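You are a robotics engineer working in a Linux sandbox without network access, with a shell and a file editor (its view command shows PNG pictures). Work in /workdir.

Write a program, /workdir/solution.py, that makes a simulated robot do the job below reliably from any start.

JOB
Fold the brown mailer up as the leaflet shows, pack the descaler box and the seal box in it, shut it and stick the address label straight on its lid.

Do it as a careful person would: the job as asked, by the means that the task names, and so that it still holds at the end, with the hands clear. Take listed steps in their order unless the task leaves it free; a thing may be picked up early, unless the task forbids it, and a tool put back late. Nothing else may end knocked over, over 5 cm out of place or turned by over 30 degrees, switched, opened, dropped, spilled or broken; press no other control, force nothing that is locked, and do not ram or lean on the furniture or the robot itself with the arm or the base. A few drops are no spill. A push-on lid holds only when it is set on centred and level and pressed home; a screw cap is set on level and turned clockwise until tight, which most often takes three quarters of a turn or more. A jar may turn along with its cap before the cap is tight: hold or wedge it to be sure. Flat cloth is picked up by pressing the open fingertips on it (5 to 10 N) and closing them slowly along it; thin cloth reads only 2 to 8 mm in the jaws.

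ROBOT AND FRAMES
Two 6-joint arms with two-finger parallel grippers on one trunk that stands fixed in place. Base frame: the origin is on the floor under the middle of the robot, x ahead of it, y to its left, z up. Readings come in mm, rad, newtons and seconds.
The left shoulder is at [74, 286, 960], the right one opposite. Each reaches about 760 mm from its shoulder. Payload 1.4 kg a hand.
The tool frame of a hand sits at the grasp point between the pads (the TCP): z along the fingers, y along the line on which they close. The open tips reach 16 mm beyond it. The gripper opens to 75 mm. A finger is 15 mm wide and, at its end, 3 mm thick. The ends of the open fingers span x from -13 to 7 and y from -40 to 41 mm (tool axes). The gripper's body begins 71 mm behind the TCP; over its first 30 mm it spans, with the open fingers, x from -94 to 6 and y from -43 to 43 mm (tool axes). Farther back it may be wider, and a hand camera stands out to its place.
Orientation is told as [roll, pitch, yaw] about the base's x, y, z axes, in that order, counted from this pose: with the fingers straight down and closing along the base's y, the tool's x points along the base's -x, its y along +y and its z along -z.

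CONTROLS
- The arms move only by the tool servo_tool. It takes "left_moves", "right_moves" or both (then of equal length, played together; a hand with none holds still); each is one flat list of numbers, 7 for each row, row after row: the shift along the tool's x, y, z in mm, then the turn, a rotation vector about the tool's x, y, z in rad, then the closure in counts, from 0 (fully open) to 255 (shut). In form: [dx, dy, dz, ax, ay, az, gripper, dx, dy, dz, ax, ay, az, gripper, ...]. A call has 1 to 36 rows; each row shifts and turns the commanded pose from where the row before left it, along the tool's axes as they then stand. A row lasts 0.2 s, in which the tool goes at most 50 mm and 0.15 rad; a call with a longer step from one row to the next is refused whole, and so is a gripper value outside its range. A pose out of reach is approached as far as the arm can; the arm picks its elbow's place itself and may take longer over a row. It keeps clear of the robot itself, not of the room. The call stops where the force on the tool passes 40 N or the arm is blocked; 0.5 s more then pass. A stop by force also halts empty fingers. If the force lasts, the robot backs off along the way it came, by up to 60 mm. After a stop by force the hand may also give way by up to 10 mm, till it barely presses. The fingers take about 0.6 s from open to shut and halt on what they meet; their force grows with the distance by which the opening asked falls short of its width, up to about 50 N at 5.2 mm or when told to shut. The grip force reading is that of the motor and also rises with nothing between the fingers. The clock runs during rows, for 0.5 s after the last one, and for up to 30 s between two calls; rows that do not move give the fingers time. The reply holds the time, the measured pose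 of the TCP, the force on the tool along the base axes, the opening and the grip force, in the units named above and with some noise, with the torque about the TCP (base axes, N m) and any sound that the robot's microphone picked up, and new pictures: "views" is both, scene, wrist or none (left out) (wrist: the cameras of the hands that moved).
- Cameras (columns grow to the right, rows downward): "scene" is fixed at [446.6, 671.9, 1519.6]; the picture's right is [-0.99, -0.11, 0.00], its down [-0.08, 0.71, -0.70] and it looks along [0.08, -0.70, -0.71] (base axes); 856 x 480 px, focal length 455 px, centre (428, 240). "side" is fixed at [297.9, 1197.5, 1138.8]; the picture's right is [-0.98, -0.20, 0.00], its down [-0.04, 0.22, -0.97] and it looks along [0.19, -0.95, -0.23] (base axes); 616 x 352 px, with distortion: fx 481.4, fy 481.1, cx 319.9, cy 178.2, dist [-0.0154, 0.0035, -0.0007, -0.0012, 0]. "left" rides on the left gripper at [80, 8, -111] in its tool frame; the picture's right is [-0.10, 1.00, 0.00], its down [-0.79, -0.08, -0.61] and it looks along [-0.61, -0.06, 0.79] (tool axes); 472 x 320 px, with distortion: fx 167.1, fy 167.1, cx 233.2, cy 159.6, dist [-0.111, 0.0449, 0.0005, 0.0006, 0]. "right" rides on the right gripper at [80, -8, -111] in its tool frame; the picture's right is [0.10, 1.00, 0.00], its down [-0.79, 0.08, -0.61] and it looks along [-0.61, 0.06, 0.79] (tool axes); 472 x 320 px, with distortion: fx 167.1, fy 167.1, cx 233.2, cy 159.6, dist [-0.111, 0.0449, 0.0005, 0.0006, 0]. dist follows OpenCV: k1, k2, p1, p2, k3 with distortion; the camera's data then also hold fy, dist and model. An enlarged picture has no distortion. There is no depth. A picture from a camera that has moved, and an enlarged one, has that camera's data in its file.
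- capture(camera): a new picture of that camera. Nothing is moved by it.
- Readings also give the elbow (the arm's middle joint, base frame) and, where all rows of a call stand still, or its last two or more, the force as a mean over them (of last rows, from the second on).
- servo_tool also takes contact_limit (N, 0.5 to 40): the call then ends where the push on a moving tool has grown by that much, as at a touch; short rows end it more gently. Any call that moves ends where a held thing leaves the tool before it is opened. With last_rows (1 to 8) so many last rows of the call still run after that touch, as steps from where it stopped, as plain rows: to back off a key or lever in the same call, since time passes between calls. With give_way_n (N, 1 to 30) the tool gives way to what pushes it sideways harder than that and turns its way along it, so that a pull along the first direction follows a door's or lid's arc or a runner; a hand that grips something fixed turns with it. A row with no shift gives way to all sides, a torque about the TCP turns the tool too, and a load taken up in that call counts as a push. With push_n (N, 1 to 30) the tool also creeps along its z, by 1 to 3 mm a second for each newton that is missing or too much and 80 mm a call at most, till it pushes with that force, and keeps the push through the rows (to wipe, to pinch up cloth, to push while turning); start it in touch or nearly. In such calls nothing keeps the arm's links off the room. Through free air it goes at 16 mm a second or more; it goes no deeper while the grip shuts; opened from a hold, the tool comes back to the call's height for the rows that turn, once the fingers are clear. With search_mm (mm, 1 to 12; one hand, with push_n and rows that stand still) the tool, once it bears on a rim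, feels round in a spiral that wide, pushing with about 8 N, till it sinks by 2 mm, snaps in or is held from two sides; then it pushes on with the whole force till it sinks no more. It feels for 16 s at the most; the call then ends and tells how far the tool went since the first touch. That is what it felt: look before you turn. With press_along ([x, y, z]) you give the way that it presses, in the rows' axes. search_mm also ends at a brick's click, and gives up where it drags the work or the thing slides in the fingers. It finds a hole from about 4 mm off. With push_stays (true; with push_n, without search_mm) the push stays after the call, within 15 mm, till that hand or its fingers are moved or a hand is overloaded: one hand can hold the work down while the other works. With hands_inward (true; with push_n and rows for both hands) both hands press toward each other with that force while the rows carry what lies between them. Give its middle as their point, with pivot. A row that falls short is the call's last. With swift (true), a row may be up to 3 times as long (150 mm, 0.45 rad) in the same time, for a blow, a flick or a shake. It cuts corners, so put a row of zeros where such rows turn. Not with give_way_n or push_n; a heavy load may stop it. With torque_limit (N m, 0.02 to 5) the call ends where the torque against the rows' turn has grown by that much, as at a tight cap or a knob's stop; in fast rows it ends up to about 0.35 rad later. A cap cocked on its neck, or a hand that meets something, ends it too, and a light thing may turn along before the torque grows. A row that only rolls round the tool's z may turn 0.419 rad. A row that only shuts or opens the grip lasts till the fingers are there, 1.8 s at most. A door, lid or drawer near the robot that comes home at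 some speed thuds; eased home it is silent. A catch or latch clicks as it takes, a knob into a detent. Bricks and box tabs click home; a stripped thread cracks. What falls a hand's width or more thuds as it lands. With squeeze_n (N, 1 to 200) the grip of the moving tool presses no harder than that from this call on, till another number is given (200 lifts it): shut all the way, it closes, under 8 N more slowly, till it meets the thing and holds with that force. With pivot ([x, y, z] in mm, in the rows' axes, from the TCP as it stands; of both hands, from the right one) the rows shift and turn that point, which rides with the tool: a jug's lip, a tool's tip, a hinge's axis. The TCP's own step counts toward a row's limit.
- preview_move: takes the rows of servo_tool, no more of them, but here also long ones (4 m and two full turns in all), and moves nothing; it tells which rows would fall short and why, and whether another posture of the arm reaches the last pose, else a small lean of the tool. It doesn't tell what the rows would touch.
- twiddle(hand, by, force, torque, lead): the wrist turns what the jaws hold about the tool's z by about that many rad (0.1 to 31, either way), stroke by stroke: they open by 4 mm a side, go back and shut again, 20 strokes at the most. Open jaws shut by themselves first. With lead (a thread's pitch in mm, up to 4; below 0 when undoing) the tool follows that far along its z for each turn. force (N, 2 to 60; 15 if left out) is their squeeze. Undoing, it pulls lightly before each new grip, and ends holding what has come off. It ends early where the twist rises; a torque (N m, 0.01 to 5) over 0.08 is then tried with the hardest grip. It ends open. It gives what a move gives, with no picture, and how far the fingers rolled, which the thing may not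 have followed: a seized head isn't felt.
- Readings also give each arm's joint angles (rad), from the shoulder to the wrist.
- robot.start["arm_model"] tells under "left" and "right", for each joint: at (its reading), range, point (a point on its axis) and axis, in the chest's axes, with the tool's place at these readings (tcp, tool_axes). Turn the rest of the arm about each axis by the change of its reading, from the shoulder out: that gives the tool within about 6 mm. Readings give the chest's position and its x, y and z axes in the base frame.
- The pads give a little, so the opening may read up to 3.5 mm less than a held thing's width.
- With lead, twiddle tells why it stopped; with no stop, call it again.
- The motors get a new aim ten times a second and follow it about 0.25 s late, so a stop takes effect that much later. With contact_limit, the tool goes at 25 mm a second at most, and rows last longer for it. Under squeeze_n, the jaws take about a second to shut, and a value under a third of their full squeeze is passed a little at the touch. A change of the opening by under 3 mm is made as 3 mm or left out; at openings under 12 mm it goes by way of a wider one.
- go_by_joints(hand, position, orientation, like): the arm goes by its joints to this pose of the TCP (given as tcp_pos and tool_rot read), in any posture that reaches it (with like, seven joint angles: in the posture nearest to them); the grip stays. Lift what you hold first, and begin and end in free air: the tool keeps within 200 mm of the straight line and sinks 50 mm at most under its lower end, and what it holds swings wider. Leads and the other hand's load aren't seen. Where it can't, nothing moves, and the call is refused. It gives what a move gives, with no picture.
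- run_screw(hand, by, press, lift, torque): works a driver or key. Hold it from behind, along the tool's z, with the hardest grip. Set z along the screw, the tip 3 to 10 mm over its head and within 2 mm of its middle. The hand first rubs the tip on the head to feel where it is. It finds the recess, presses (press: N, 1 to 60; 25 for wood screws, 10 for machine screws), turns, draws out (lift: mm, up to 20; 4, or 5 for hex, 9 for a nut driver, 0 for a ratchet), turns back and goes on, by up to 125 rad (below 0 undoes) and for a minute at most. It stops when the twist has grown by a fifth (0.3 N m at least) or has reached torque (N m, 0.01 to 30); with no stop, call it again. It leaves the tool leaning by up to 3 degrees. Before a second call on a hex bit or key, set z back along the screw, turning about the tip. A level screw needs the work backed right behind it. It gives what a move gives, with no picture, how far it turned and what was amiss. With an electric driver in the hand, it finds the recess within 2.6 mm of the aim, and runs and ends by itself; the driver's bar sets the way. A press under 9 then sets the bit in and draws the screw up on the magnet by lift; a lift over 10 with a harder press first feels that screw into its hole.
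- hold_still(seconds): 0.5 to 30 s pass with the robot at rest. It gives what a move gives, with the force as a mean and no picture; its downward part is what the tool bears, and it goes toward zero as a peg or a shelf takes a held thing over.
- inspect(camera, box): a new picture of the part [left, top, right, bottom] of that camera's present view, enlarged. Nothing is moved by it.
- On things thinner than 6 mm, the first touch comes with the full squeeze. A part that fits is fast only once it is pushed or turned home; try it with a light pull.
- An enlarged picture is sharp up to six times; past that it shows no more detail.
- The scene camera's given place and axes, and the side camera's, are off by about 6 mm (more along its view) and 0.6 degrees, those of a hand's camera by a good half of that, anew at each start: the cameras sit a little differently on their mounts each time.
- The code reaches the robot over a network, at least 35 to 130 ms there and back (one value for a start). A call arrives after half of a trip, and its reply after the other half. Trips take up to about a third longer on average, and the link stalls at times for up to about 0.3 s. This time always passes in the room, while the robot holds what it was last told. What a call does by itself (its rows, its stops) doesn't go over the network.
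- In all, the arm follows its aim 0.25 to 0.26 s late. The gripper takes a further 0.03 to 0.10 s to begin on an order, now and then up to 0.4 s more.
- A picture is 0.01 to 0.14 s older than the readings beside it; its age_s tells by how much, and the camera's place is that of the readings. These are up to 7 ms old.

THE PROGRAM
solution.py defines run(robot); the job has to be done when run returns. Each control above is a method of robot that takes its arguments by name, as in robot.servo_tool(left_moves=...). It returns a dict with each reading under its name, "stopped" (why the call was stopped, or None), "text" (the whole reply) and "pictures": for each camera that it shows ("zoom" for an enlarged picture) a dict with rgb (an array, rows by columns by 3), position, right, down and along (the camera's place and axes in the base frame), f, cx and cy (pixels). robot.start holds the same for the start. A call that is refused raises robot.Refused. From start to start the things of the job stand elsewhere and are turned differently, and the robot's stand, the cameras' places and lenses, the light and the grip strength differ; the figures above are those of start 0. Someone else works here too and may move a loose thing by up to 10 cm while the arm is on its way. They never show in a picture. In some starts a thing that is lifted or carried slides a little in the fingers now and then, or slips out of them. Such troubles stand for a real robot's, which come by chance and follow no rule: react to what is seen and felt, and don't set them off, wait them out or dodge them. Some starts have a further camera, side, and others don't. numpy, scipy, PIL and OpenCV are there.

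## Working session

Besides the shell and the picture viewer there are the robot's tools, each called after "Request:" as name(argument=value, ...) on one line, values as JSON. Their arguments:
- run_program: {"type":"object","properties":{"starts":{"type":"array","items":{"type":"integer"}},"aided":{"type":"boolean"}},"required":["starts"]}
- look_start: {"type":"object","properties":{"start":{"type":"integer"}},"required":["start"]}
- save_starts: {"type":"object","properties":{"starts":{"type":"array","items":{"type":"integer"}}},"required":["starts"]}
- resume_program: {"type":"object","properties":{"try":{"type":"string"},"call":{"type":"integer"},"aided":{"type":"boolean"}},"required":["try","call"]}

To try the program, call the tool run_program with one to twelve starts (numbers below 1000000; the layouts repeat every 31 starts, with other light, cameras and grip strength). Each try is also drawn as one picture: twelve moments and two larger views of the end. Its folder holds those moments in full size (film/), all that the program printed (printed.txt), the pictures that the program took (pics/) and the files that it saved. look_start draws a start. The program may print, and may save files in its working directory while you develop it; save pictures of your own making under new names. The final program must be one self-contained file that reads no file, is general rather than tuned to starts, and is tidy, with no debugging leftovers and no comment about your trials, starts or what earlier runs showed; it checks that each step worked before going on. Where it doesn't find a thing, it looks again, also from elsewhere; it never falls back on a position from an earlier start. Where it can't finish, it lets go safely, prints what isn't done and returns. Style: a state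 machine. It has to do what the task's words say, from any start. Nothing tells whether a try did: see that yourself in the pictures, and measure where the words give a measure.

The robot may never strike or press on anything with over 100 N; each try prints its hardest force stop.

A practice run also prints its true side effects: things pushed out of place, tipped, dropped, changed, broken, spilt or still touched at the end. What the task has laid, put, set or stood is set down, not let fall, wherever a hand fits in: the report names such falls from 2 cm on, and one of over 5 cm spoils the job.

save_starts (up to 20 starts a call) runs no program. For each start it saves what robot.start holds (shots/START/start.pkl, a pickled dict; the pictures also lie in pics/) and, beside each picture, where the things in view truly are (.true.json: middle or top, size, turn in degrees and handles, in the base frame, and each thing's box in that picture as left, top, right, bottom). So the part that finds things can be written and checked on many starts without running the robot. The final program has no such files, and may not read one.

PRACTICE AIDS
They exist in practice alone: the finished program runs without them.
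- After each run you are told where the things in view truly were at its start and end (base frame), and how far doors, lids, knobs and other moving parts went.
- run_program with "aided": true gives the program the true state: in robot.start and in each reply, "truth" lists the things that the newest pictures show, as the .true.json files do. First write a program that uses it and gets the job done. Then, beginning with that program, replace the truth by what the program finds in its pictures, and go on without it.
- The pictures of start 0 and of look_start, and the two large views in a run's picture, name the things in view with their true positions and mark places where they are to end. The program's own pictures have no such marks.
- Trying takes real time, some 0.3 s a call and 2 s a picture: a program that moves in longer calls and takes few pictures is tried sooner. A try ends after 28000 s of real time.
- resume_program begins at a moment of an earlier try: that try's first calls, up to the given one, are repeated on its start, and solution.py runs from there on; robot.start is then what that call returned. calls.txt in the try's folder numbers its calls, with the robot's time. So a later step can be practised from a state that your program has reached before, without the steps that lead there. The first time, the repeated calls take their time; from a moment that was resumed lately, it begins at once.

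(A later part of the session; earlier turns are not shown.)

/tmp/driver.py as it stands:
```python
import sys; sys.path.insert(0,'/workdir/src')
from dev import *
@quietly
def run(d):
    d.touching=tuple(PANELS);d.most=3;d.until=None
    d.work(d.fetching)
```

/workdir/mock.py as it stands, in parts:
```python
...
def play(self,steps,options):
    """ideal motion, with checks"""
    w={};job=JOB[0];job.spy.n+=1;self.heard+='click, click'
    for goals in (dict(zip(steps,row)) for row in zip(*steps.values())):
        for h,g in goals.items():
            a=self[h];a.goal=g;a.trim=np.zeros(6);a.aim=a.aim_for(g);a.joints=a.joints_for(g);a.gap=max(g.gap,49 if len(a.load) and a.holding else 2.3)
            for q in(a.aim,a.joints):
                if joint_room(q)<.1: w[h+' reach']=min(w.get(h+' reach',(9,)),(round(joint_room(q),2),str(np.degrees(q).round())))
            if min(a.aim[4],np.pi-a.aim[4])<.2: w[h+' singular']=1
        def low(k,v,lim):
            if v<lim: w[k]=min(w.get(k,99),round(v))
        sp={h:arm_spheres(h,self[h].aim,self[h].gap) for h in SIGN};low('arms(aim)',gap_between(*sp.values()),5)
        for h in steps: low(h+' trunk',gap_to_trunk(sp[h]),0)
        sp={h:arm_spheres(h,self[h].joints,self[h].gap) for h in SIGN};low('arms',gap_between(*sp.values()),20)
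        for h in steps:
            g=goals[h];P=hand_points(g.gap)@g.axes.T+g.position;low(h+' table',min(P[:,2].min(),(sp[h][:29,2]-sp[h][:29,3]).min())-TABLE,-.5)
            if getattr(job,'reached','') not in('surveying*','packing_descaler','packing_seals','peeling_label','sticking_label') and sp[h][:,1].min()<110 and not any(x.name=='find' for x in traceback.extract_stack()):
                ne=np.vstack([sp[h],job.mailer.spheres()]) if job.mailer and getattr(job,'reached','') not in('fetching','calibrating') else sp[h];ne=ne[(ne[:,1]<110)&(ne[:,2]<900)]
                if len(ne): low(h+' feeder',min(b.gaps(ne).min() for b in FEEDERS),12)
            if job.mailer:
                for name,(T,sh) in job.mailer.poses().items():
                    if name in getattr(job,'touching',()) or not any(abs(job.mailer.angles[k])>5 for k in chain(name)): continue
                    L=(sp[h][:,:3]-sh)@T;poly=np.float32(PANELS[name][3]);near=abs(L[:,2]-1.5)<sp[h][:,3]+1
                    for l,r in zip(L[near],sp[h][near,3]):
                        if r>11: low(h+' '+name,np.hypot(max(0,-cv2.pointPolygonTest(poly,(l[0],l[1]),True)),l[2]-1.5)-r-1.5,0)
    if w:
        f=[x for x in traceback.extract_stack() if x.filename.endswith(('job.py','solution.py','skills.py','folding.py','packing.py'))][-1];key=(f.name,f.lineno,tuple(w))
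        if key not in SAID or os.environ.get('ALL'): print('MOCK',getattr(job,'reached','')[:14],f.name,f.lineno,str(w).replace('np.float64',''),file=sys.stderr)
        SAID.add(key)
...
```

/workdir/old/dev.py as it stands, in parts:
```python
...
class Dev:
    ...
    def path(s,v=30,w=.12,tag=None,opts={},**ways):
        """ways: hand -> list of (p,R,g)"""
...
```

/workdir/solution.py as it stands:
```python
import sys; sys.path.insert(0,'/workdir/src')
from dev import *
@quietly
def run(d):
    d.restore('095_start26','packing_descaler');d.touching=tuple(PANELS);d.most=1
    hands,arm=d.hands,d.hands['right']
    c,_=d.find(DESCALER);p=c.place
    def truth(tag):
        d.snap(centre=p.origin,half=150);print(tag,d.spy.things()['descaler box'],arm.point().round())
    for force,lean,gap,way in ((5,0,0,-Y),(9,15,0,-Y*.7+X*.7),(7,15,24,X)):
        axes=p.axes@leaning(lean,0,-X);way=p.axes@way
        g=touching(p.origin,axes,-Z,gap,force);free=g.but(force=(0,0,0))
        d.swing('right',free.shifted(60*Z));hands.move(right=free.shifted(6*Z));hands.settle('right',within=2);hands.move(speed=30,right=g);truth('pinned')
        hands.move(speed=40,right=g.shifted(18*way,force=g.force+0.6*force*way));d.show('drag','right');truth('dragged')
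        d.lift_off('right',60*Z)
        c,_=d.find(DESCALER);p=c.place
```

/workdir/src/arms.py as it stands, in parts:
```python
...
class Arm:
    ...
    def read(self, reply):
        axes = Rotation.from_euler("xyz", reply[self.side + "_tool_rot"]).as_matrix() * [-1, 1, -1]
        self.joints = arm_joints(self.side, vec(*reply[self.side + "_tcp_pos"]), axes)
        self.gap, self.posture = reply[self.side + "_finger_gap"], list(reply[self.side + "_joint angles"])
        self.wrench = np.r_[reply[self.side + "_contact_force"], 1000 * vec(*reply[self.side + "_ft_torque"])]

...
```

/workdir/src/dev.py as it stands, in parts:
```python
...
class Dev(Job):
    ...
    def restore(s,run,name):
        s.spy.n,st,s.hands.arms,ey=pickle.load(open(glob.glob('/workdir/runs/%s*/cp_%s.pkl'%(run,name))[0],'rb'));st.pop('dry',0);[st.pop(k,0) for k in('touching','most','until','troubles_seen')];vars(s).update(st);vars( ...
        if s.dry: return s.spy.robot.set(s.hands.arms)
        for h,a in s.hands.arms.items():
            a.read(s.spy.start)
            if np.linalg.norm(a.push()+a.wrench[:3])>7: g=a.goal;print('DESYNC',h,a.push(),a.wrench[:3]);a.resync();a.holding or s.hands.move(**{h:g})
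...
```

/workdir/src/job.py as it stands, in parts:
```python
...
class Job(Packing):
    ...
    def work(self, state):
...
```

```bash
cd /workdir && cat src/cameras.py src/seeing.py
```

```text
from arms import *
from mailer import *

# ---------------------------------------------------------------- cameras


class Camera:
    """A picture and the place from which it was taken."""

    def __init__(self, picture):
        self.image = picture["rgb"].astype(np.float32)
        self.position = vec(*picture["position"])
        u, _, vt = np.linalg.svd(np.array([picture["right"], picture["down"], picture["along"]], float).T)
        self.axes = u @ vt
        self.focal = vec(picture["f"], picture.get("fy", picture["f"]))
        self.centre = vec(picture["cx"], picture["cy"]) - 0.5
        self.lens = np.zeros(5) if picture.get("dist") is None else vec(*picture["dist"])

    def placed(self, position, axes):
        other = object.__new__(Camera)
        vars(other).update(vars(self), position=position, axes=axes)
        return other

    def moved(self, change, pivot):
        turn = rotation(change[3:])
        return self.placed(pivot + turn @ (self.position - pivot) + change[:3], turn @ self.axes)

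    def project(self, points):
        local = (points - self.position) @ self.axes
        depth = np.maximum(local[..., 2], 1e-3)
        x, y = local[..., 0] / depth, local[..., 1] / depth
        k1, k2, p1, p2, _ = self.lens
        r = np.minimum(x * x + y * y, 9)
        k = 1 + k1 * r + k2 * r * r
        return np.stack([x * k + 2 * p1 * x * y + p2 * (r + 2 * x * x),
                         y * k + p1 * (r + 2 * y * y) + 2 * p2 * x * y], -1) * self.focal + self.centre

    def shows(self, pixels, border=3):
        return ((pixels > border) & (pixels < vec(*self.image.shape[1::-1]) - 1 - border)).all(-1)

    def normals(self, points, ways):
        """Pixels of edge points, and the picture's direction to the right of the way along the edge."""
        pixels = self.project(points)
        normals = (self.project(points + 0.1 * ways) - pixels)[:, ::-1] * [-1, 1]
        return pixels, normals / (np.linalg.norm(normals, axis=1, keepdims=True) + 1e-9)

    def warmth(self):
        return self.image[..., 0] - self.image[..., 2]

    def card(self):
        """How much each pixel looks like brown card: about 1 on card, 0 on the table and on dark things."""
        red, green, blue = cv2.GaussianBlur(self.image, (0, 0), 1).transpose(2, 0, 1)
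        tint = (red - blue) / (red + green + blue + 30)
        browns = tint[(tint > 0.1) & (tint < 0.25)]
        level = np.percentile(browns, 70) if browns.size > 300 else 0.16
        return np.clip((tint - level + 0.1) / 0.05, 0, 1)

    def filled(self, image):
        """An image of this camera with its fine dark print closed over."""
        return cv2.morphologyEx(image, cv2.MORPH_CLOSE, np.ones((5, 5)))

    def blue(self):
        red, green, blue = self.image.transpose(2, 0, 1)
        return (self.filled((blue - (red + green) / 2) / (red + green + blue + 30)) - 0.025) / 0.09

    def yellow(self):
        red, green, blue = self.image.transpose(2, 0, 1)
        return (self.filled((np.minimum(red, green) - blue) / (red + green + blue + 30)) - 0.12) / 0.1

    def white(self):
        least = self.filled(self.image.min(2))
        return (least / np.percentile(least, 99.8) - 0.4) / 0.5

    def black(self):
        return np.clip((0.55 - self.image.max(2) / np.percentile(self.image.min(2), 99.8)) / 0.12, 0, 1)

    def dark(self, grow=3):
        value = cv2.GaussianBlur(self.image.max(2), (0, 0), 1)
        return cv2.dilate(np.uint8(value < 0.42 * np.percentile(value, 85)), np.ones((2 * grow + 1,) * 2)) > 0


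def sample(image, pixels):
    return map_coordinates(image, [pixels[..., 1], pixels[..., 0]], order=1, mode="nearest")


def find_edges(image, pixels, normals, reach):
    """Along each normal, the place where the image falls most steeply, and how steeply."""
    steps = np.arange(-reach - 2, reach + 2.01, 0.5)
    line = pixels[:, None] + steps[:, None] * normals[:, None]
    beside = (normals[:, ::-1] * [1, -1])[:, None]
    fall = -2 * gaussian_filter1d(sum(sample(image, line + k * beside) for k in (-1, 0, 1)) / 3, 1.6, axis=1, order=1)
    best, rows = 4 + np.argmax(fall[:, 4:-4], 1), np.arange(len(pixels))
    a, b, c = (fall[rows, best + k] for k in (-1, 0, 1))
    offsets = steps[best] + 0.5 * np.clip(0.5 * (a - c) / np.minimum(a - 2 * b + c, -1e-6), -1, 1)
    return pixels + offsets[:, None] * normals, b


def fit_camera(camera, image, points, ways, pivot, spread, reaches, hidden):
    """The change of the camera's pose that lays known edges on those in the image, its covariance, and the share found."""
    change = np.zeros(6)
    for reach in reaches:
        pixels, normals = camera.moved(change, pivot).normals(points, ways)
        seen = camera.shows(pixels) & (sample(hidden, pixels) == 0)
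        if seen.sum() < 40:
            return None
        edges, fall = find_edges(image, pixels[seen], normals[seen], reach)
        clear = fall > 0.3 * np.percentile(fall, 75)
        used, edges, normals = points[seen][clear], edges[clear], normals[seen][clear]

        def misfit(x):
            return np.r_[((camera.moved(x, pivot).project(used) - edges) * normals).sum(1), 0.3 * x / spread]

        fit = least_squares(misfit, change, loss="cauchy", f_scale=max(0.3, reach / 6), x_scale=spread)
        change = fit.x
    return change, 0.25 * np.linalg.inv(fit.jac.T @ fit.jac), (abs(fit.fun[:-6]) < 0.6).sum() / seen.sum()


def on_table(camera, image, left, far, size, step, height=TABLE):
    """The image as seen from above: rows run toward the robot from x = far, columns to its right from y = left."""
    rows, columns = np.mgrid[:size[0], :size[1]]
    pixels = camera.project(np.stack([far - rows * step, left - columns * step, np.full(size, height)], -1)).astype(np.float32)
    return cv2.remap(image, pixels[..., 0], pixels[..., 1], cv2.INTER_LINEAR)


def match_shape(camera, votes, shape, surround, height, region, step, yaws):
    """How well and where, on a level, polygons best cover the votes for them while their surround covers those against.
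    The surround is a polygon, or a ring of that width; the region is the least and the greatest x and y."""
    half = int((np.linalg.norm(np.vstack(shape), axis=1).max() + np.linalg.norm(np.atleast_2d(surround), axis=1).max()) / step)
    (near, right), (far, left) = np.array(region) + vec(-1, 1)[:, None] * half * step
    level = on_table(camera, votes, left, far, (int((far - near) / step), int((left - right) / step)), step, height)

    def drawn(polygons, yaw):
        canvas = np.zeros((2 * half + 1,) * 2, np.float32)
        for corners in polygons:
            cv2.fillPoly(canvas, [np.int32(np.round(half - (np.array(corners) @ about(Z, yaw)[:2, :2].T)[:, ::-1] / step))], 1)
        return canvas

    best = (-1, None)
    for yaw in yaws:
        inside = drawn(shape, yaw)
        around = drawn([surround], yaw) if np.ndim(surround) else cv2.dilate(inside, np.ones((2 * int(surround / step) + 1,) * 2))
        around *= 1 - inside
        _, score, _, (column, row) = cv2.minMaxLoc(cv2.matchTemplate(level, inside / inside.sum() - around / around.sum(), cv2.TM_CCORR))
        if score > best[0]:
            best = score, Frame(far - (row + half) * step, left - (column + half) * step, yaw, height)
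    return best


def find_blank(camera):
    """Where the flat blank lies, and how well its shape matches (about 1 at best)."""
    score, place = match_shape(camera, camera.card(), [corners for *_, corners in PANELS.values()], 20, TABLE,
                               ((100, -300), (800, 700)), 5.0, range(-180, 180, 3))
    points, ways = blank_outline()
    for reach in (5, 3, 2):
        pixels, normals = camera.normals(place(points), ways @ place.axes.T)
        edges, fall = find_edges(camera.warmth(), pixels, normals, reach)
        clear = camera.shows(pixels) & (fall > 0.3 * np.percentile(fall, 75))
        place = place.moved(*least_squares(lambda x: ((camera.project(place.moved(*x)(points)) - edges) * normals).sum(1)[clear],
                                           np.zeros(3), loss="soft_l1").x)
    return place, score


# ---------------------------------------------------------------- calibration against the flat blank

CAMERA_PLACE = {"left": vec(80.3, 7.8, -111.6), "right": vec(80.3, -7.8, -110.5)}
CAMERA_AXES = {side: np.array([[0.0973 * s, 0.9953, 0], [-0.7871, 0.0769 * s, -0.6121], [-0.6092, 0.0596 * s, 0.7908]]).T
               for side, s in SIGN.items()}
FINGER_INSIDE = [(3, 37.5, 14.5), (-4, 37.5, 15.1), (-13, 37.5, 7.1), (-22, 37.5, -5.2), (-33, 37.5, -23.2), (-44, 37.5, -39.6)]
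FINGER_OUTSIDE = [(7, 54.0, -38), (7, 48.4, -25), (7, 43.4, -12), (7, 41.9, -3), (7, 40.5, 5), (7, 38.8, 13)]
ERROR_SPREAD = vec(0.025, 0.015, 0.015, 0.04, 0.04, 0.04, 10, 2, 3, 0.008, 0.008, 0.6, 0.6, 0.8, 0.004, 0.004, 0.004)


def in_hand(camera, side, mount):
    """A hand's camera in the axes of its tool."""
    return camera.placed(CAMERA_PLACE[side], CAMERA_AXES[side]).moved(mount, TIP)


def joints_of_picture(arm, camera):
    axes = camera.axes @ CAMERA_AXES[arm.side].T
    return arm.bent(arm_joints(arm.side, camera.position - axes @ CAMERA_PLACE[arm.side], axes))


def true_camera(arm, camera, joints, errors):
    position, axes = arm.pose_at(joints, errors)
    local = in_hand(camera, arm.side, errors[11:])
    return camera.placed(position + axes @ local.position, axes @ local.axes)


def hand_mask(camera, gap):
    """The pixels that a hand hides from its own camera, which is given in the tool's axes."""
    mask = np.zeros(camera.image.shape[:2], np.uint8)
    parts = [[(x, y, z) for x in (-94, 8) for y in (-46, 46) for z in (-101, -62)],
             [(x, y, z) for x in (-72, -14) for y in (-30, 30) for z in (-135, -100)]]
    for s in (-1, 1):
        parts.append([(x, s * (gap / 2 + y), z) for x, z, thick in ((7, 16, 3), (-7, 16, 3), (7, -55, 27), (-60, -40, 20), (7, -75, 27))
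                      for y in (0, thick)])
    for part in parts:
        cv2.fillConvexPoly(mask, cv2.convexHull(np.int32(camera.project(np.array(part, float)).round())), 1)
    return cv2.dilate(mask, np.ones((7, 7)))


def fit_mount(side, camera):
    """How the camera sits on its hand, from the outline of the open fingers."""
    points, ways = [], []
    for line in map(np.array, (FINGER_INSIDE, FINGER_OUTSIDE)):
        for outline in (line[::-1], line * [1, -1, 1]):
            for a, b in zip(outline, outline[1:]):
                points += [a + (b - a) * t for t in (0.125, 0.375, 0.625, 0.875)]
                ways += [unit(b - a)] * 4
    fit = fit_camera(in_hand(camera, side, np.zeros(6)), -camera.image.mean(2), np.array(points), -np.array(ways), TIP,
                     vec(3, 3, 4, 0.006, 0.006, 0.006), (9, 6, 4, 2, 2), np.zeros(camera.image.shape[:2], np.uint8))
    return fit[0] if fit and fit[2] > 0.7 else None


def locate_camera(camera, place, hidden, pivot):
    """Where a hand's camera truly is, from the flat blank in its picture: that pose and its covariance."""
    points, ways = blank_outline()
    points, ways = place(points), ways @ place.axes.T
    card, hidden = cv2.GaussianBlur(camera.card(), (0, 0), 2), np.uint8(hidden | camera.dark())
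    best = (-np.inf, None)
    for pan in np.radians(np.arange(-9, 9.1, 1.5)):
        for tilt in np.radians(np.arange(-9, 9.1, 1.5)):
            trial = camera.placed(camera.position, camera.axes @ rotation([tilt, pan, 0]))
            pixels, normals = trial.normals(points, ways)
            seen = camera.shows(pixels) & (sample(hidden, pixels) == 0)
            score = (sample(card, pixels - 5 * normals) - sample(card, pixels + 5 * normals))[seen].sum()
            best = max(best, (score, trial), key=lambda pair: pair[0])
    fit = fit_camera(best[1], camera.warmth(), points, ways, pivot, vec(10, 10, 10, 0.05, 0.05, 0.05), (12, 8, 5, 3, 2), hidden)
    return (best[1].moved(fit[0], pivot), fit[1]) if fit and fit[2] > 0.6 else None


def fit_arms(hands, sightings, mounts, place):
    """Sets the arms' errors so that they explain the sightings, each a camera's pose in the blank's axes.
    Returns where the blank then lies, and what remains unexplained of each sighting in mm."""
    slack = np.diag(vec(0.5, 0.5, 0.5, 0.002, 0.002, 0.002) ** 2)
    weights = [np.linalg.inv(np.linalg.cholesky(covariance + slack)) for *_, covariance in sightings]
    expected = np.concatenate([np.r_[np.zeros(11), mounts[side]] for side in mounts] + [np.zeros(3)])
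    spread = np.r_[np.tile(ERROR_SPREAD, len(mounts)), 100, 100, 10]

    def misses(x):
        errors, blank = dict(zip(mounts, x[:-3].reshape(-1, 17))), place.moved(*x[-3:])
        for side, joints, pivot, seen, _ in sightings:
            model = true_camera(hands[side], seen, joints, errors[side])
            turn = blank.axes.T @ model.axes @ seen.axes.T
            shift = blank.local(model.position) + turn @ (pivot - seen.position) - pivot
            yield np.r_[blank.axes @ shift, blank.axes @ rotation_vector(turn)]

    start = np.concatenate([np.r_[hands[side].errors[:11], mounts[side]] for side in mounts] + [np.zeros(3)])
    x = least_squares(lambda x: np.concatenate([w @ miss for w, miss in zip(weights, misses(x))] + [(x - expected) / spread]),
                      start, x_scale=spread, loss="soft_l1", f_scale=2.5, ftol=1e-4).x
    for side, errors in zip(mounts, x[:-3].reshape(-1, 17)):
        hands[side].errors = errors
    return place.moved(*x[-3:]), np.array([np.linalg.norm(miss[:3]) for miss in misses(x)])
from cameras import *

# ---------------------------------------------------------------- seeing the folded mailer


def panel_edges(step=4.0):
    """For each panel, points round the edge of both its faces, and the way along the edge at each."""
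    edges = {}
    for name, (*_, corners) in PANELS.items():
        points, ways = [], []
        for a, b in zip(corners, corners[1:] + corners[:1]):
            a, b = vec(*a, 0), vec(*b, 0)
            count = max(1, int(np.linalg.norm(b - a) / step))
            points += [a + (b - a) * (i + 0.5) / count for i in range(count)]
            ways += [unit(b - a)] * count
        edges[name] = np.vstack([points, points + CARD * Z]), np.vstack([ways, ways])
    return edges


def panel_rings():
    """Each panel's outline, with enough points on it to bend in a wide lens."""
    return {name: np.array([vec(*a, CARD / 2) + vec(*np.subtract(b, a), 0) * t
                            for a, b in zip(corners, corners[1:] + corners[:1]) for t in (0, 0.25, 0.5, 0.75)])
            for name, (*_, corners) in PANELS.items()}


def panel_grids(step=14.0):
    """Points spread over each panel."""
    grid = np.mgrid[-240:240:step, -130:310:step].reshape(2, -1).T
    return {name: np.vstack([RINGS[name]] + [vec(*p, CARD / 2) for p in grid if cv2.pointPolygonTest(np.float32(corners), p, False) > 0])
            for name, (*_, corners) in PANELS.items()}


EDGES, RINGS = panel_edges(), panel_rings()
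GRIDS = panel_grids()


class Mailer:
    """Where the mailer lies and how far each of its creases is folded, in degrees."""

    def __init__(self, place, angles=()):
        self.place, self.angles = place, {**dict.fromkeys(PANELS, 0.0), **dict(angles)}

    def changed(self, change, names):
        return Mailer(self.place.moved(*change[:3]), {**self.angles, **{n: self.angles[n] + d for n, d in zip(names, change[3:])}})

    def folded(self, angles, place=None):
        return Mailer(place or self.place, {**self.angles, **angles})

    def gripping(self, panel, spot, skew, gap=0.0, flat_side=None):
        """The goal with a spot of a panel between the pads. The fingers point toward its crease and along skew;
        unless told otherwise, their flat side faces away from skew."""
        turn, shift = self.poses()[panel]
        axes = tool_axes(skew - PANELS[panel][2], -skew if flat_side is None else flat_side)
        return Goal(turn @ vec(*spot, CARD / 2) + shift, turn @ axes, gap, np.zeros(3))

    def poses(self):
        return {name: (self.place.axes @ turn, self.place(shift)) for name, (turn, shift) in panel_poses(self.angles).items()}

    def point(self, panel, u, v, w=CARD / 2):
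        turn, shift = self.poses()[panel]
        return turn @ vec(u, v, w) + shift

    def edges(self):
        poses = self.poses()
        return (np.vstack([EDGES[name][0] @ turn.T + shift for name, (turn, shift) in poses.items()]),
                np.vstack([EDGES[name][1] @ turn.T for name, (turn, _) in poses.items()]))

    def spheres(self):
        points = np.vstack([GRIDS[name] @ turn.T + shift for name, (turn, shift) in self.poses().items()])
        return np.c_[points, np.full(len(points), 3.0)]

    def faces(self, finely=False):
        return [(RINGS[name] + w * Z) @ turn.T + shift for name, (turn, shift) in self.poses().items()
                for w in ((-CARD / 2, CARD / 2) if finely else (0,))]

    def looks(self, view):
        """How much each pixel looks like this thing, the image in which its edges show, and the pixels that tell nothing."""
        return view.camera.card(), view.camera.warmth(), view.hidden | view.camera.dark(2)


class Block:
    """A carton or the label: its size, its colour, and where the middle of its top lies."""

    def __init__(self, name, size, colour=None, place=None):
        self.name, self.size, self.colour, self.place = name, vec(*size), colour, place
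        self.outline = np.array([(1, 1), (-1, 1), (-1, -1), (1, -1)]) * self.size[:2] / 2

    def at(self, place):
        return Block(self.name, self.size, self.colour, place)

    def changed(self, change, names):
        return self.at(self.place.moved(*change))

    def lines(self, count):
        top, share = np.c_[self.outline, np.zeros(4)], np.linspace(0, 1, count, endpoint=False)[:, None]
        bottom = top - self.size[2] * Z
        ends = [*zip(top, np.roll(top, -1, 0)), *zip(bottom, np.roll(bottom, -1, 0)), *zip(top, bottom)]
        return [self.place(a + (b - a) * share) for a, b in ends[:12 if self.size[2] else 4]]

    def edges(self):
        lines = [line[2:-1:1 if k < 8 else 3] for k, line in enumerate(self.lines(20))]
        return np.vstack(lines), np.vstack([np.tile(unit(line[1] - line[0]), (len(line), 1)) for line in lines])

    def faces(self, finely=False):
        top = np.vstack(self.lines(4)[:4])
        return [top - depth * self.place.axes[:, 2] for depth in np.linspace(0, self.size[2], 1 + int(self.size[2] / 2))]

    def gaps(self, spheres):
        beyond = abs(self.place.local(spheres[:, :3]) + self.size[2] / 2 * Z) - self.size / 2
        return np.linalg.norm(np.maximum(beyond, 0), axis=1) + np.minimum(beyond.max(1), 0) - spheres[:, 3]

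    def looks(self, view):
        tint = self.colour(view.camera)
        return np.clip(tint, 0, 1), tint, view.hidden

    def search(self, view, region, height, stand=None):
        """How well this thing matches at best in a view, and the thing in that place; it may lie on a dark stand of a given outline."""
        likeness, _, hidden = self.looks(view)
        against = 1 - likeness if stand is None else view.camera.black()
        score, place = match_shape(view.camera, np.float32((likeness - against) / 2 * (hidden == 0)), [self.outline],
                                   12 if stand is None else stand, height, region, 3.0, range(-180, 0 if stand is None else 180, 6))
        return score, self.at(place)


def silhouette(thing, camera, scale, finely=False):
    mask = np.zeros([int(n * scale) for n in camera.image.shape[:2]], np.uint8)
    for face in thing.faces(finely):
        cv2.fillPoly(mask, [np.int32(np.clip((camera.project(face) + 0.5) * scale - 0.5, -4000, 4000) * 16)], 1, shift=4)
    return mask


class View:
    """A camera in its true place, and which of its pixels the robot hides."""

    def __init__(self, camera, hidden):
        self.camera, self.hidden = camera, np.uint8(hidden)


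def cover_best(sights, thing, doubts, drift):
    """Moves a thing and what is doubtful of its shape, step by smaller step, till its silhouette covers its colour best."""
    names, ballots = list(doubts), []
    spread = vec(drift, drift, drift / 2.5, *doubts.values())
    change = np.zeros(len(spread))
    for camera, likeness, _, hidden in sights:
        scale = (200 if isinstance(thing, Mailer) else 470) / camera.image.shape[1]
        size = [int(n * scale) for n in camera.image.shape[1::-1]]
        ballots.append((camera, scale, cv2.resize((likeness - 0.5) * (hidden == 0), size, interpolation=cv2.INTER_AREA)))

    def merit(x):
        moved = thing.changed(x, names)
        return sum((votes * silhouette(moved, camera, scale)).sum() for camera, scale, votes in ballots) - 2 * ((x / spread) ** 2).sum()

    best = merit(change)
    for size in (1, 0.5, 0.25, 0.25, 0.12):
        for k in range(len(spread)):
            for trial in [change + np.eye(len(spread))[k] * spread[k] * size * t for t in (-2, -1, -0.5, 0.5, 1, 2)]:
                score = merit(trial)
                if score > best:
                    best, change = score, trial
    return change, spread


def fit_thing(views, thing, doubts, drift=8.0):
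    """The thing as the views show it, the share of its outline found, and how sure each doubtful measure now is."""
    names, sights = list(doubts), [(view.camera, *thing.looks(view)) for view in views]
    change, spread = cover_best(sights, thing, doubts, drift)
    for reach in (6, 4, 3, 2):
        guess, found, expected = thing.changed(change, names), [], 0
        points, ways = guess.edges()
        for camera, likeness, image, hidden in sights:
            cover = silhouette(guess, camera, 2.0, True)
            pixels, normals = camera.normals(points, ways)
            normals *= np.where(sample(cover, 2 * (pixels + 3 * normals) + 0.5) > 0, -1, 1)[:, None]
            covered = [sample(cover, 2 * (pixels + k * normals) + 0.5) > 0 for k in (-3, 0.9, 2, 4)]
            seen = covered[0] & ~np.any(covered[1:], 0) & camera.shows(pixels) & (sample(hidden, pixels) == 0)
            if seen.sum() > 10:
                edges, fall = find_edges(image, pixels[seen], normals[seen], reach)
                clear = (fall > 0.2 * np.percentile(fall, 75)) & (sample(likeness, edges - 3 * normals[seen]) > 0.2)
                found.append((camera, np.flatnonzero(seen)[clear], edges[clear], normals[seen][clear]))
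                expected += seen.sum()
        if not found:
            return thing, 0.0, doubts

        def misfit(x):
            points = thing.changed(x, names).edges()[0]
            return np.concatenate([((camera.project(points[used]) - edges) * normals).sum(1)
                                   for camera, used, edges, normals in found] + [x / spread])

        fit = least_squares(misfit, change, loss="cauchy", f_scale=max(0.7, reach / 4), x_scale=spread, ftol=1e-4)
        change = fit.x
    sure = 2 * np.sqrt(np.diag(np.linalg.pinv(fit.jac.T @ fit.jac)))[3:]
    return thing.changed(change, names), (abs(fit.fun[:-len(spread)]) < 1.5).sum() / expected, dict(zip(names, sure))


class Eyes:
    """Takes pictures and puts their cameras in their true places."""

    def __init__(self, hands):
        self.hands, self.robot = hands, hands.robot
        self.scene = Camera(self.robot.start["pictures"]["scene"])
        self.scene_error = np.zeros(6), self.scene.position

    def picture(self, name):
        return Camera(self.robot.capture(camera=name)["pictures"][name])

    def share_hidden(self, spheres):
        """How much of the table the spheres hide from the scene camera."""
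        rays = np.mgrid[220:700:30, -400:500:30, TABLE:TABLE + 1].reshape(3, -1).T - self.scene.position
        rays /= np.linalg.norm(rays, axis=1, keepdims=True)
        centres = spheres[:, :3] - self.scene.position
        return ((centres**2).sum(1) - (rays @ centres.T) ** 2 < (spheres[:, 3] + 15) ** 2).any(1).mean()

    def robot_mask(self, camera, sides):
        mask = np.zeros(camera.image.shape[:2], np.uint8)
        for arm in (self.hands[side] for side in sides):
            for sphere in arm_spheres(arm.side, arm.joints + arm.errors[:6], arm.gap):
                centre = sphere[:3] + arm.errors[6:9]
                depth = (centre - camera.position) @ camera.axes[:, 2]
                if depth > 1.5 * sphere[3]:
                    radius = (sphere[3] + 5) / depth * camera.focal[0] + 2
                    cv2.circle(mask, [int(v) for v in camera.project(centre)], int(radius), 1, -1)
        return mask

    def hand_view(self, side):
        arm, camera = self.hands[side], self.picture(side)
        true = true_camera(arm, camera, joints_of_picture(arm, camera), arm.errors)
        hidden = hand_mask(in_hand(camera, side, arm.errors[11:]), arm.gap) | self.robot_mask(true, set(SIGN) - {side})
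        return View(true, hidden)

    def scene_view(self, centre=None, half=300.0):
        if centre is None:
            camera = self.picture("scene")
        else:
            given = self.scene.moved(*self.scene_error)
            pixels = given.project(centre + half * np.array([X, -X, Y, -Y, 0.8 * Z]))
            size = vec(*self.scene.image.shape[1::-1])
            box = np.r_[np.clip(pixels.min(0), 0, size - 40), np.clip(pixels.max(0), 40, size)]
            camera = Camera(self.robot.inspect(camera="scene", box=[int(v) for v in box])["pictures"]["zoom"])
        camera = camera.moved(*self.scene_error)
        return View(camera, self.robot_mask(camera, SIGN))
```

```bash
cd /workdir && sed -i "s/'packing_descaler','packing_seals'/'packing'/" mock.py && cp /tmp/driver.py solution.py && (time python3 mock.py 26) 2>&1 | tail -30; grep -E 'grasp|MARK pack' /tmp/mock/out.txt | cut -c1-150
```

```text
MOCK raising_back raise_back_wall 113 {'arms': 13}
MOCK raising_back raise_back_wall 115 {'arms': 14}
MOCK raising_back lift_off 163 {'arms': 11}
MOCK raising_front swing 102 {'left reach': ((0.08), '[21. 30. 70. 83. 62. 18.]')}
MOCK raising_front lift_front_wall 180 {'arms(aim)': 5}
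MOCK folding_right_ fold_ear 298 {'right feeder': 0}
MOCK folding_right_ fold_ear 300 {'right feeder': 5}
MOCK raising_right_ raise_side 333 {'left reach': ((0.09), '[ 25.  22. 122.  44.  67. 113.]')}
MOCK raising_right_ raise_side 340 {'left reach': ((0.1), '[ 25.  23. 123.  43.  67. 112.]')}
MOCK raising_right_ carry 264 {'right feeder': 1}
MOCK raising_right_ carry 267 {'right feeder': 1}
MOCK raising_right_ raise_side 363 {'right feeder': 1}
MOCK raising_right_ raise_side 368 {'right feeder': 1}
MOCK raising_right_ raise_side 370 {'right feeder': 1}
MOCK raising_right_ raise_side 371 {'right feeder': 1}
MOCK rolling_right_ roll_side 413 {'right feeder': 6}
MOCK rolling_right_ roll_side 416 {'right feeder': 8}
mock done []

real	0m45.036s
user	0m43.174s
sys	0m2.044s
#290 MARK packing t0 |  y0 
#291 grasp -24 (0, 32, -11, 0)
#296 MARK packing t0 |  y0 
#297 grasp -24 (0, 32, -11, 0)
#302 MARK packing t0 |  y0 
#303 grasp -24 (0, 32, -11, 0)
#308 MARK packing t0 |  y0 
#309 grasp -24 (0, 32, -11, 0)
#314 MARK packing t0 |  y0 
#315 grasp -24 (0, 32, -11, 0)
#320 MARK packing t0 |  y0 
#321 grasp -24 (0, 32, -11, 0)
#326 MARK packing t0 |  y0 
#327 grasp -24 (0, 32, -11, 0)
#332 MARK packing t0 |  y0 
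#333 grasp -24 (0, 32, -11, 0)
#338 MARK packing t0 |  y0 
#339 grasp -24 (0, 32, -11, 0)
#344 MARK packing t0 |  y0 
#345 grasp -24 (0, 32, -11, 0)
#350 MARK packing t0 |  y0 
#351 grasp -24 (0, 32, -11, 0)
#356 MARK packing t0 |  y0 
#357 grasp -24 (0, 32, -11, 0)
#362 MARK packing t0 |  y0 
#363 grasp -24 (0, 32, -11, 0)
#368 MARK packing t0 |  y0 
#369 grasp -24 (0, 32, -11, 0)
#374 MARK packing t0 |  y0 
#375 grasp -24 (0, 32, -11, 0)
#380 MARK packing t0 |  y0 
#381 grasp -24 (0, 32, -11, 0)
```

```bash
cd /workdir && cat > build.py <<'EOF'
"""python3 build.py [out]: joins src/*.py into one file, without the development hooks"""
import ast,re,sys
HOOKS={'show','mark','snap','note','note_look','note_trouble'}
HEAD='''"""Folds the mailer, packs both cartons, shuts the lid and sticks the label on it.

The arms are first measured against the flat blank, so that all later moves are made in true coordinates.
The steps are the states of Job, at the end of this file.
"""
'''
parts=[]
for name in 'geometry arms mailer cameras seeing skills folding packing job'.split():
    text=open(f'/workdir/src/{name}.py').read();lines=text.split('\n');drop=set()
    for node in ast.walk(ast.parse(text)):
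        if isinstance(node,ast.ImportFrom) and node.names[0].name=='*': drop.add(node.lineno)
        if isinstance(node,ast.Expr) and isinstance(node.value,ast.Call) and isinstance(node.value.func,ast.Attribute) and node.value.func.attr in HOOKS:
            drop|=set(range(node.lineno,node.end_lineno+1))
    parts.append('\n'.join(l for i,l in enumerate(lines,1) if i not in drop).strip('\n'))
out=HEAD+'\n\n\n'.join(parts)+'\n'
compile(out,'solution.py','exec')
open(sys.argv[1] if len(sys.argv)>1 else '/workdir/solution.py','w').write(out);print(len(out.split('\n')),'lines')
EOF
python3 build.py /tmp/built.py; python3 -m pyflakes /tmp/built.py 2>&1 | head
cat > solution.py <<'EOF'
import sys; sys.path.insert(0,'/workdir/src')
from dev import *
@quietly
def run(d):
    d.restore('095_start26','packing_descaler');d.most=3;d.until='placing_for_wings'
    d.work(d.packing)
EOF
grep checkpoint runs/095_start26/log.txt | tail -5; grep checkpoint runs/095_start27/log.txt | tail -5
```

```text
2454 lines
python3.13: No module named pyflakes
checkpoint packing_descaler6 call 555
checkpoint packing_descaler7 call 564
checkpoint packing_descaler8 call 577
checkpoint packing_descaler9 call 586
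checkpoint packing_descaler10 call 595
checkpoint placing_for_packing call 497
checkpoint surveying call 516
checkpoint packing_descaler call 528
checkpoint packing_descaler2 call 547
checkpoint packing_descaler3 call 567
```

Request:
resume_program(try="095_start26", call=492, aided=true)

```text
start 26: the program ran to its end; ended at 877 s after 100 calls; force stops 0; side effects: none; picture: runs/100_start26/film.png
truly, at the start (base frame, mm): brown mailer middle [346.0, 263.0, 741.0], turned -36.0 degrees; descaler box middle [313.0, -269.0, 762.0], turned -20.0 degrees; brown mailer inside top [349.0, 266.0, 743.0], turned -36.0 degrees; seal box middle [342.0, -189.0, 761.0], turned -20.0 degrees; address label middle [375.0, -97.0, 827.0], turned -20.0 degrees; label feeder middle [388.0, -61.0, 789.0], turned -20.0 degrees; service pack board middle [352.0, -161.0, 746.0], turned -20.0 degrees; brown mailer front wall middle [291.0, 188.0, 741.0], turned to 0.0 degrees (shut 90.0, open 0.0); brown mailer right front ear middle [390.0, 117.0, 741.0], turned to -0.0 degrees (shut 90.0, open 0.0); brown mailer right outer wall middle [451.0, 186.0, 741.0], turned to 0.0 degrees (shut 90.0, open 0.0); brown mailer left front ear middle [194.0, 262.0, 741.0], turned to -0.0 degrees (shut 90.0, open 0.0); brown mailer right wall top middle [479.0, 165.0, 741.0], turned to 0.0 degrees (shut 90.0, open 0.0); brown mailer left outer wall middle [242.0, 340.0, 741.0], turned to 0.0 degrees (shut 90.0, open 0.0); brown mailer right inner wall middle [507.0, 145.0, 741.0], turned to 0.0 degrees (shut 90.0, open 0.0); brown mailer back wall middle [402.0, 338.0, 741.0], turned to -0.0 degrees (shut 90.0, open 0.0); brown mailer left wall top middle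 [214.0, 361.0, 741.0], turned to 0.0 degrees (shut 90.0, open 0.0)
truly, at the end (base frame, mm): brown mailer middle [432.0, 167.0, 741.0], turned -55.0 degrees; descaler box middle [411.0, 190.0, 753.0], turned 36.0 degrees; brown mailer inside top [435.0, 169.0, 743.0], turned -55.0 degrees; seal box middle [448.0, 141.0, 752.0], turned 35.0 degrees; address label middle [376.0, -97.0, 827.0], turned -20.0 degrees; brown mailer front wall middle [381.0, 131.0, 773.0], turned to 89.2 degrees (shut 90.0, open 0.0); brown mailer lid middle [490.0, 208.0, 864.0], turned to -7.9 degrees (shut 90.0, open 0.0); brown mailer left wall top middle [377.0, 245.0, 805.0], turned to 83.0 degrees (shut 90.0, open 0.0); brown mailer right wall top middle [486.0, 89.0, 805.0], turned to 86.3 degrees (shut 90.0, open 0.0); brown mailer left front ear middle [349.0, 225.0, 772.0], turned to 89.5 degrees (shut 90.0, open 0.0); brown mailer left inner wall middle [379.0, 242.0, 774.0], turned to 96.3 degrees (shut 90.0, open 0.0); brown mailer left outer wall middle [375.0, 248.0, 773.0], turned to 89.6 degrees (shut 90.0, open 0.0); brown mailer right front ear middle [458.0, 69.0, 772.0], turned to 89.5 degrees (shut 90.0, open 0.0); brown mailer right inner wall middle [484.0, 92.0, 774.0], turned to 93.0 degrees (shut 90.0, open 0.0); brown mailer tuck flap middle [500.0, 215.0, 951.0], turned to 1.0 degrees (shut 90.0, open 0.0); brown mailer back wall middle [482.0, 202.0, 773.0], turned to 89.2 degrees (shut 90.0, open 0.0)
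truly, parts that move: brown mailer front wall turns from 90 (shut) to 0 (open) degrees: 0 at the start, 0 to 89.2 on the way, 89.2 at the end; brown mailer right front ear turns from 90 (shut) to 0 (open) degrees: -0 at the start, -0 to 89.5 on the way, 89.5 at the end; brown mailer right outer wall turns from 90 (shut) to 0 (open) degrees: 0 at the start, 0 to 89.6 on the way, 89.6 at the end; brown mailer left front ear turns from 90 (shut) to 0 (open) degrees: -0 at the start, -0 to 89.5 on the way, 89.5 at the end; brown mailer right wall top turns from 90 (shut) to 0 (open) degrees: 0 at the start, 0 to 86.3 on the way, 86.3 at the end; brown mailer left outer wall turns from 90 (shut) to 0 (open) degrees: 0 at the start, 0 to 89.6 on the way, 89.6 at the end; brown mailer right inner wall turns from 90 (shut) to 0 (open) degrees: 0 at the start, 0 to 93 on the way, 93 at the end; brown mailer back wall turns from 90 (shut) to 0 (open) degrees: -0 at the start, -0 to 89.2 on the way, 89.2 at the end
reached
placing_for_wings
```

```bash
cd /workdir && cut -c1-170 runs/100_start26/log.txt | sed 's/| [0-9]*,[0-9]*,[0-9]* y.*//' | head -70; sed -i 's/095_start26/095_start27/' solution.py
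```

```text
#492 MARK packing t736 
checkpoint packing call 492
#495 descaler box from (480, -220): 0.86 [ 319. -266.  772.] -18
#498    close 0.81 1.00 [ 314.8 -267.2  772. ] -20.0 true [313.0, -269.0, 762.0] -20.0
#498 grasp -25 (0, 32, -11, 0)
#508 nudged |r e-8,-4,5 F1,2,-7 o17 
#509 MARK packing t758 
checkpoint packing2 call 509
#512    close 0.81 0.99 [ 330.4 -273.8  772. ] -20.9 true [329.0, -276.0, 762.0] -21.0
#512 grasp -9 (0, 32, -11, 0)
#522 nudged |r e-9,-5,6 F1,3,-8 o18 
#523 MARK packing t776 
checkpoint packing3 call 523
#526    close 0.82 1.00 [ 345.  -280.5  772. ] -22.4 true [343.0, -282.0, 762.0] -22.0
#526 grasp 7 (0, 32, -11, 0)
#530    before 1.00 [ 346.6 -280.8  772. ] -22.0 true [343.0, -282.0, 762.0] -22.0
#534 astride |r e0,-2,7 F6,3,-14 o11 
#535 closed |r e-1,2,6 F5,2,-11 o10 g51.2 
#539   seen q0.87 [429.8 169.6] -53.7 lid=-7~1 
#544 over |r e1,1,2 F-1,2,-1 o3 g51.2 
#547 down |r e1,-3,1 F-0,2,-5 o26 g49.6 
#549 MARK packing t812 
checkpoint packing4 call 549
#552    close 0.81 1.00 [411.2 193.1 763. ] -143.7 true [411.0, 189.0, 753.0] 36.0
#552 MARK packing t818 
checkpoint packing5 call 552
#555    close 0.85 0.81 [ 344.6 -185.9  770. ] -19.0 true [342.0, -189.0, 761.0] -20.0
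#555 grasp -2 (0, 32, 6, 0)
#565 nudged |r e1,4,6 F0,1,-5 o6 
#566 MARK packing t838 
checkpoint packing6 call 566
#569    close 0.89 0.83 [ 367.  -197.3  770. ] -26.6 true [365.0, -201.0, 761.0] -27.0
#569 grasp 5 (0, 38, 11, 0)
#573    before 0.97 [ 368.1 -199.9  770. ] -26.6 true [365.0, -201.0, 761.0] -27.0
#577 astride |r e-2,-1,6 F6,9,-18 o10 
#578 closed |r e-0,-1,4 F4,7,-14 o8 g46.8 
#582   seen q0.97 [431.7 172.5] -55.0 lid=-7~1 
#585 over |r e0,1,1 F-0,1,-2 o6 g46.8 
#587 down |r e-0,-6,1 F-0,3,-7 o29 g45.4 
#589 MARK packing t870 
checkpoint packing7 call 589
#592    close 0.88 0.63 [446.5 142.8 761. ] -143.7 true [448.0, 141.0, 752.0] 35.0
#592 MARK packing t877 
checkpoint packing8 call 592
#592 MARK placing_for_wings t877 
checkpoint placing_for_wings call 592
```

Request:
resume_program(try="095_start27", call=528, aided=true)

```text
start 27: the program ran to its end; ended at 927 s after 79 calls; force stops 0; side effects: none; picture: runs/101_start27/film.png
truly, at the start (base frame, mm): brown mailer middle [300.0, 240.0, 741.0], turned -92.0 degrees; descaler box middle [237.0, -182.0, 762.0], turned -74.0 degrees; brown mailer inside top [304.0, 240.0, 743.0], turned -92.0 degrees; seal box middle [318.0, -158.0, 761.0], turned -74.0 degrees; address label middle [412.0, -131.0, 827.0], turned -74.0 degrees; brown mailer back wall middle [393.0, 237.0, 741.0], turned to -0.0 degrees (shut 90.0, open 0.0); brown mailer right back ear middle [388.0, 115.0, 741.0], turned to 0.0 degrees (shut 90.0, open 0.0); brown mailer right outer wall middle [296.0, 110.0, 741.0], turned to 0.0 degrees (shut 90.0, open 0.0); brown mailer right wall top middle [295.0, 75.0, 741.0], turned to 0.0 degrees (shut 90.0, open 0.0); brown mailer lid middle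 [484.0, 234.0, 741.0], turned to -0.0 degrees (shut 90.0, open 0.0); brown mailer front wall middle [207.0, 243.0, 741.0], turned to 0.0 degrees (shut 90.0, open 0.0); brown mailer right inner wall middle [294.0, 41.0, 741.0], turned to 0.0 degrees (shut 90.0, open 0.0); brown mailer right lid wing middle [482.0, 124.0, 741.0], turned to 0.0 degrees (shut 90.0, open 0.0); service pack board middle [347.0, -150.0, 746.0], turned -74.0 degrees; brown mailer right front ear middle [204.0, 120.0, 741.0], turned to -0.0 degrees (shut 90.0, open 0.0); brown mailer left back ear middle [396.0, 359.0, 741.0], turned to 0.0 degrees (shut 90.0, open 0.0)
truly, at the end (base frame, mm): brown mailer middle [443.0, 170.0, 741.0], turned -56.0 degrees; descaler box middle [420.0, 189.0, 753.0], turned -145.0 degrees; brown mailer inside top [446.0, 172.0, 743.0], turned -56.0 degrees; seal box middle [463.0, 143.0, 752.0], turned -145.0 degrees; address label middle [412.0, -131.0, 827.0], turned -74.0 degrees; brown mailer front wall middle [392.0, 135.0, 773.0], turned to 89.2 degrees (shut 90.0, open 0.0); brown mailer lid middle [502.0, 211.0, 864.0], turned to -8.2 degrees (shut 90.0, open 0.0); brown mailer left wall top middle [389.0, 249.0, 805.0], turned to 80.7 degrees (shut 90.0, open 0.0); brown mailer right wall top middle [497.0, 92.0, 805.0], turned to 81.6 degrees (shut 90.0, open 0.0); brown mailer left front ear middle [361.0, 229.0, 772.0], turned to 89.5 degrees (shut 90.0, open 0.0); brown mailer left inner wall middle [391.0, 245.0, 775.0], turned to 98.6 degrees (shut 90.0, open 0.0); brown mailer right front ear middle [469.0, 72.0, 772.0], turned to 89.5 degrees (shut 90.0, open 0.0); brown mailer left outer wall middle [387.0, 251.0, 773.0], turned to 89.6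 degrees (shut 90.0, open 0.0); brown mailer right inner wall middle [495.0, 95.0, 774.0], turned to 97.7 degrees (shut 90.0, open 0.0); brown mailer back wall middle [494.0, 205.0, 773.0], turned to 89.2 degrees (shut 90.0, open 0.0); brown mailer right outer wall middle [499.0, 89.0, 773.0], turned to 89.6 degrees (shut 90.0, open 0.0)
truly, parts that move: brown mailer back wall turns from 90 (shut) to 0 (open) degrees: -0 at the start, -0 to 160.9 on the way, 89.2 at the end; brown mailer right back ear turns from 90 (shut) to 0 (open) degrees: 0 at the start, -69.8 to 151.6 on the way, 89.5 at the end; brown mailer right outer wall turns from 90 (shut) to 0 (open) degrees: 0 at the start, 0 to 90.4 on the way, 89.6 at the end; brown mailer right wall top turns from 90 (shut) to 0 (open) degrees: 0 at the start, 0 to 99 on the way, 81.6 at the end; brown mailer lid turns from 90 (shut) to 0 (open) degrees: -0 at the start, -34.4 to 44.2 on the way, -8.2 at the end; brown mailer front wall turns from 90 (shut) to 0 (open) degrees: 0 at the start, 0 to 136.4 on the way, 89.2 at the end; brown mailer right inner wall turns from 90 (shut) to 0 (open) degrees: 0 at the start, 0 to 110.1 on the way, 97.7 at the end; brown mailer right lid wing turns from 90 (shut) to 0 (open) degrees: 0 at the start, 0 to 0 on the way, 0 at the end
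reached
placing_for_wings
```

```bash
cd /workdir && python3 build.py
```

```text
2454 lines
```

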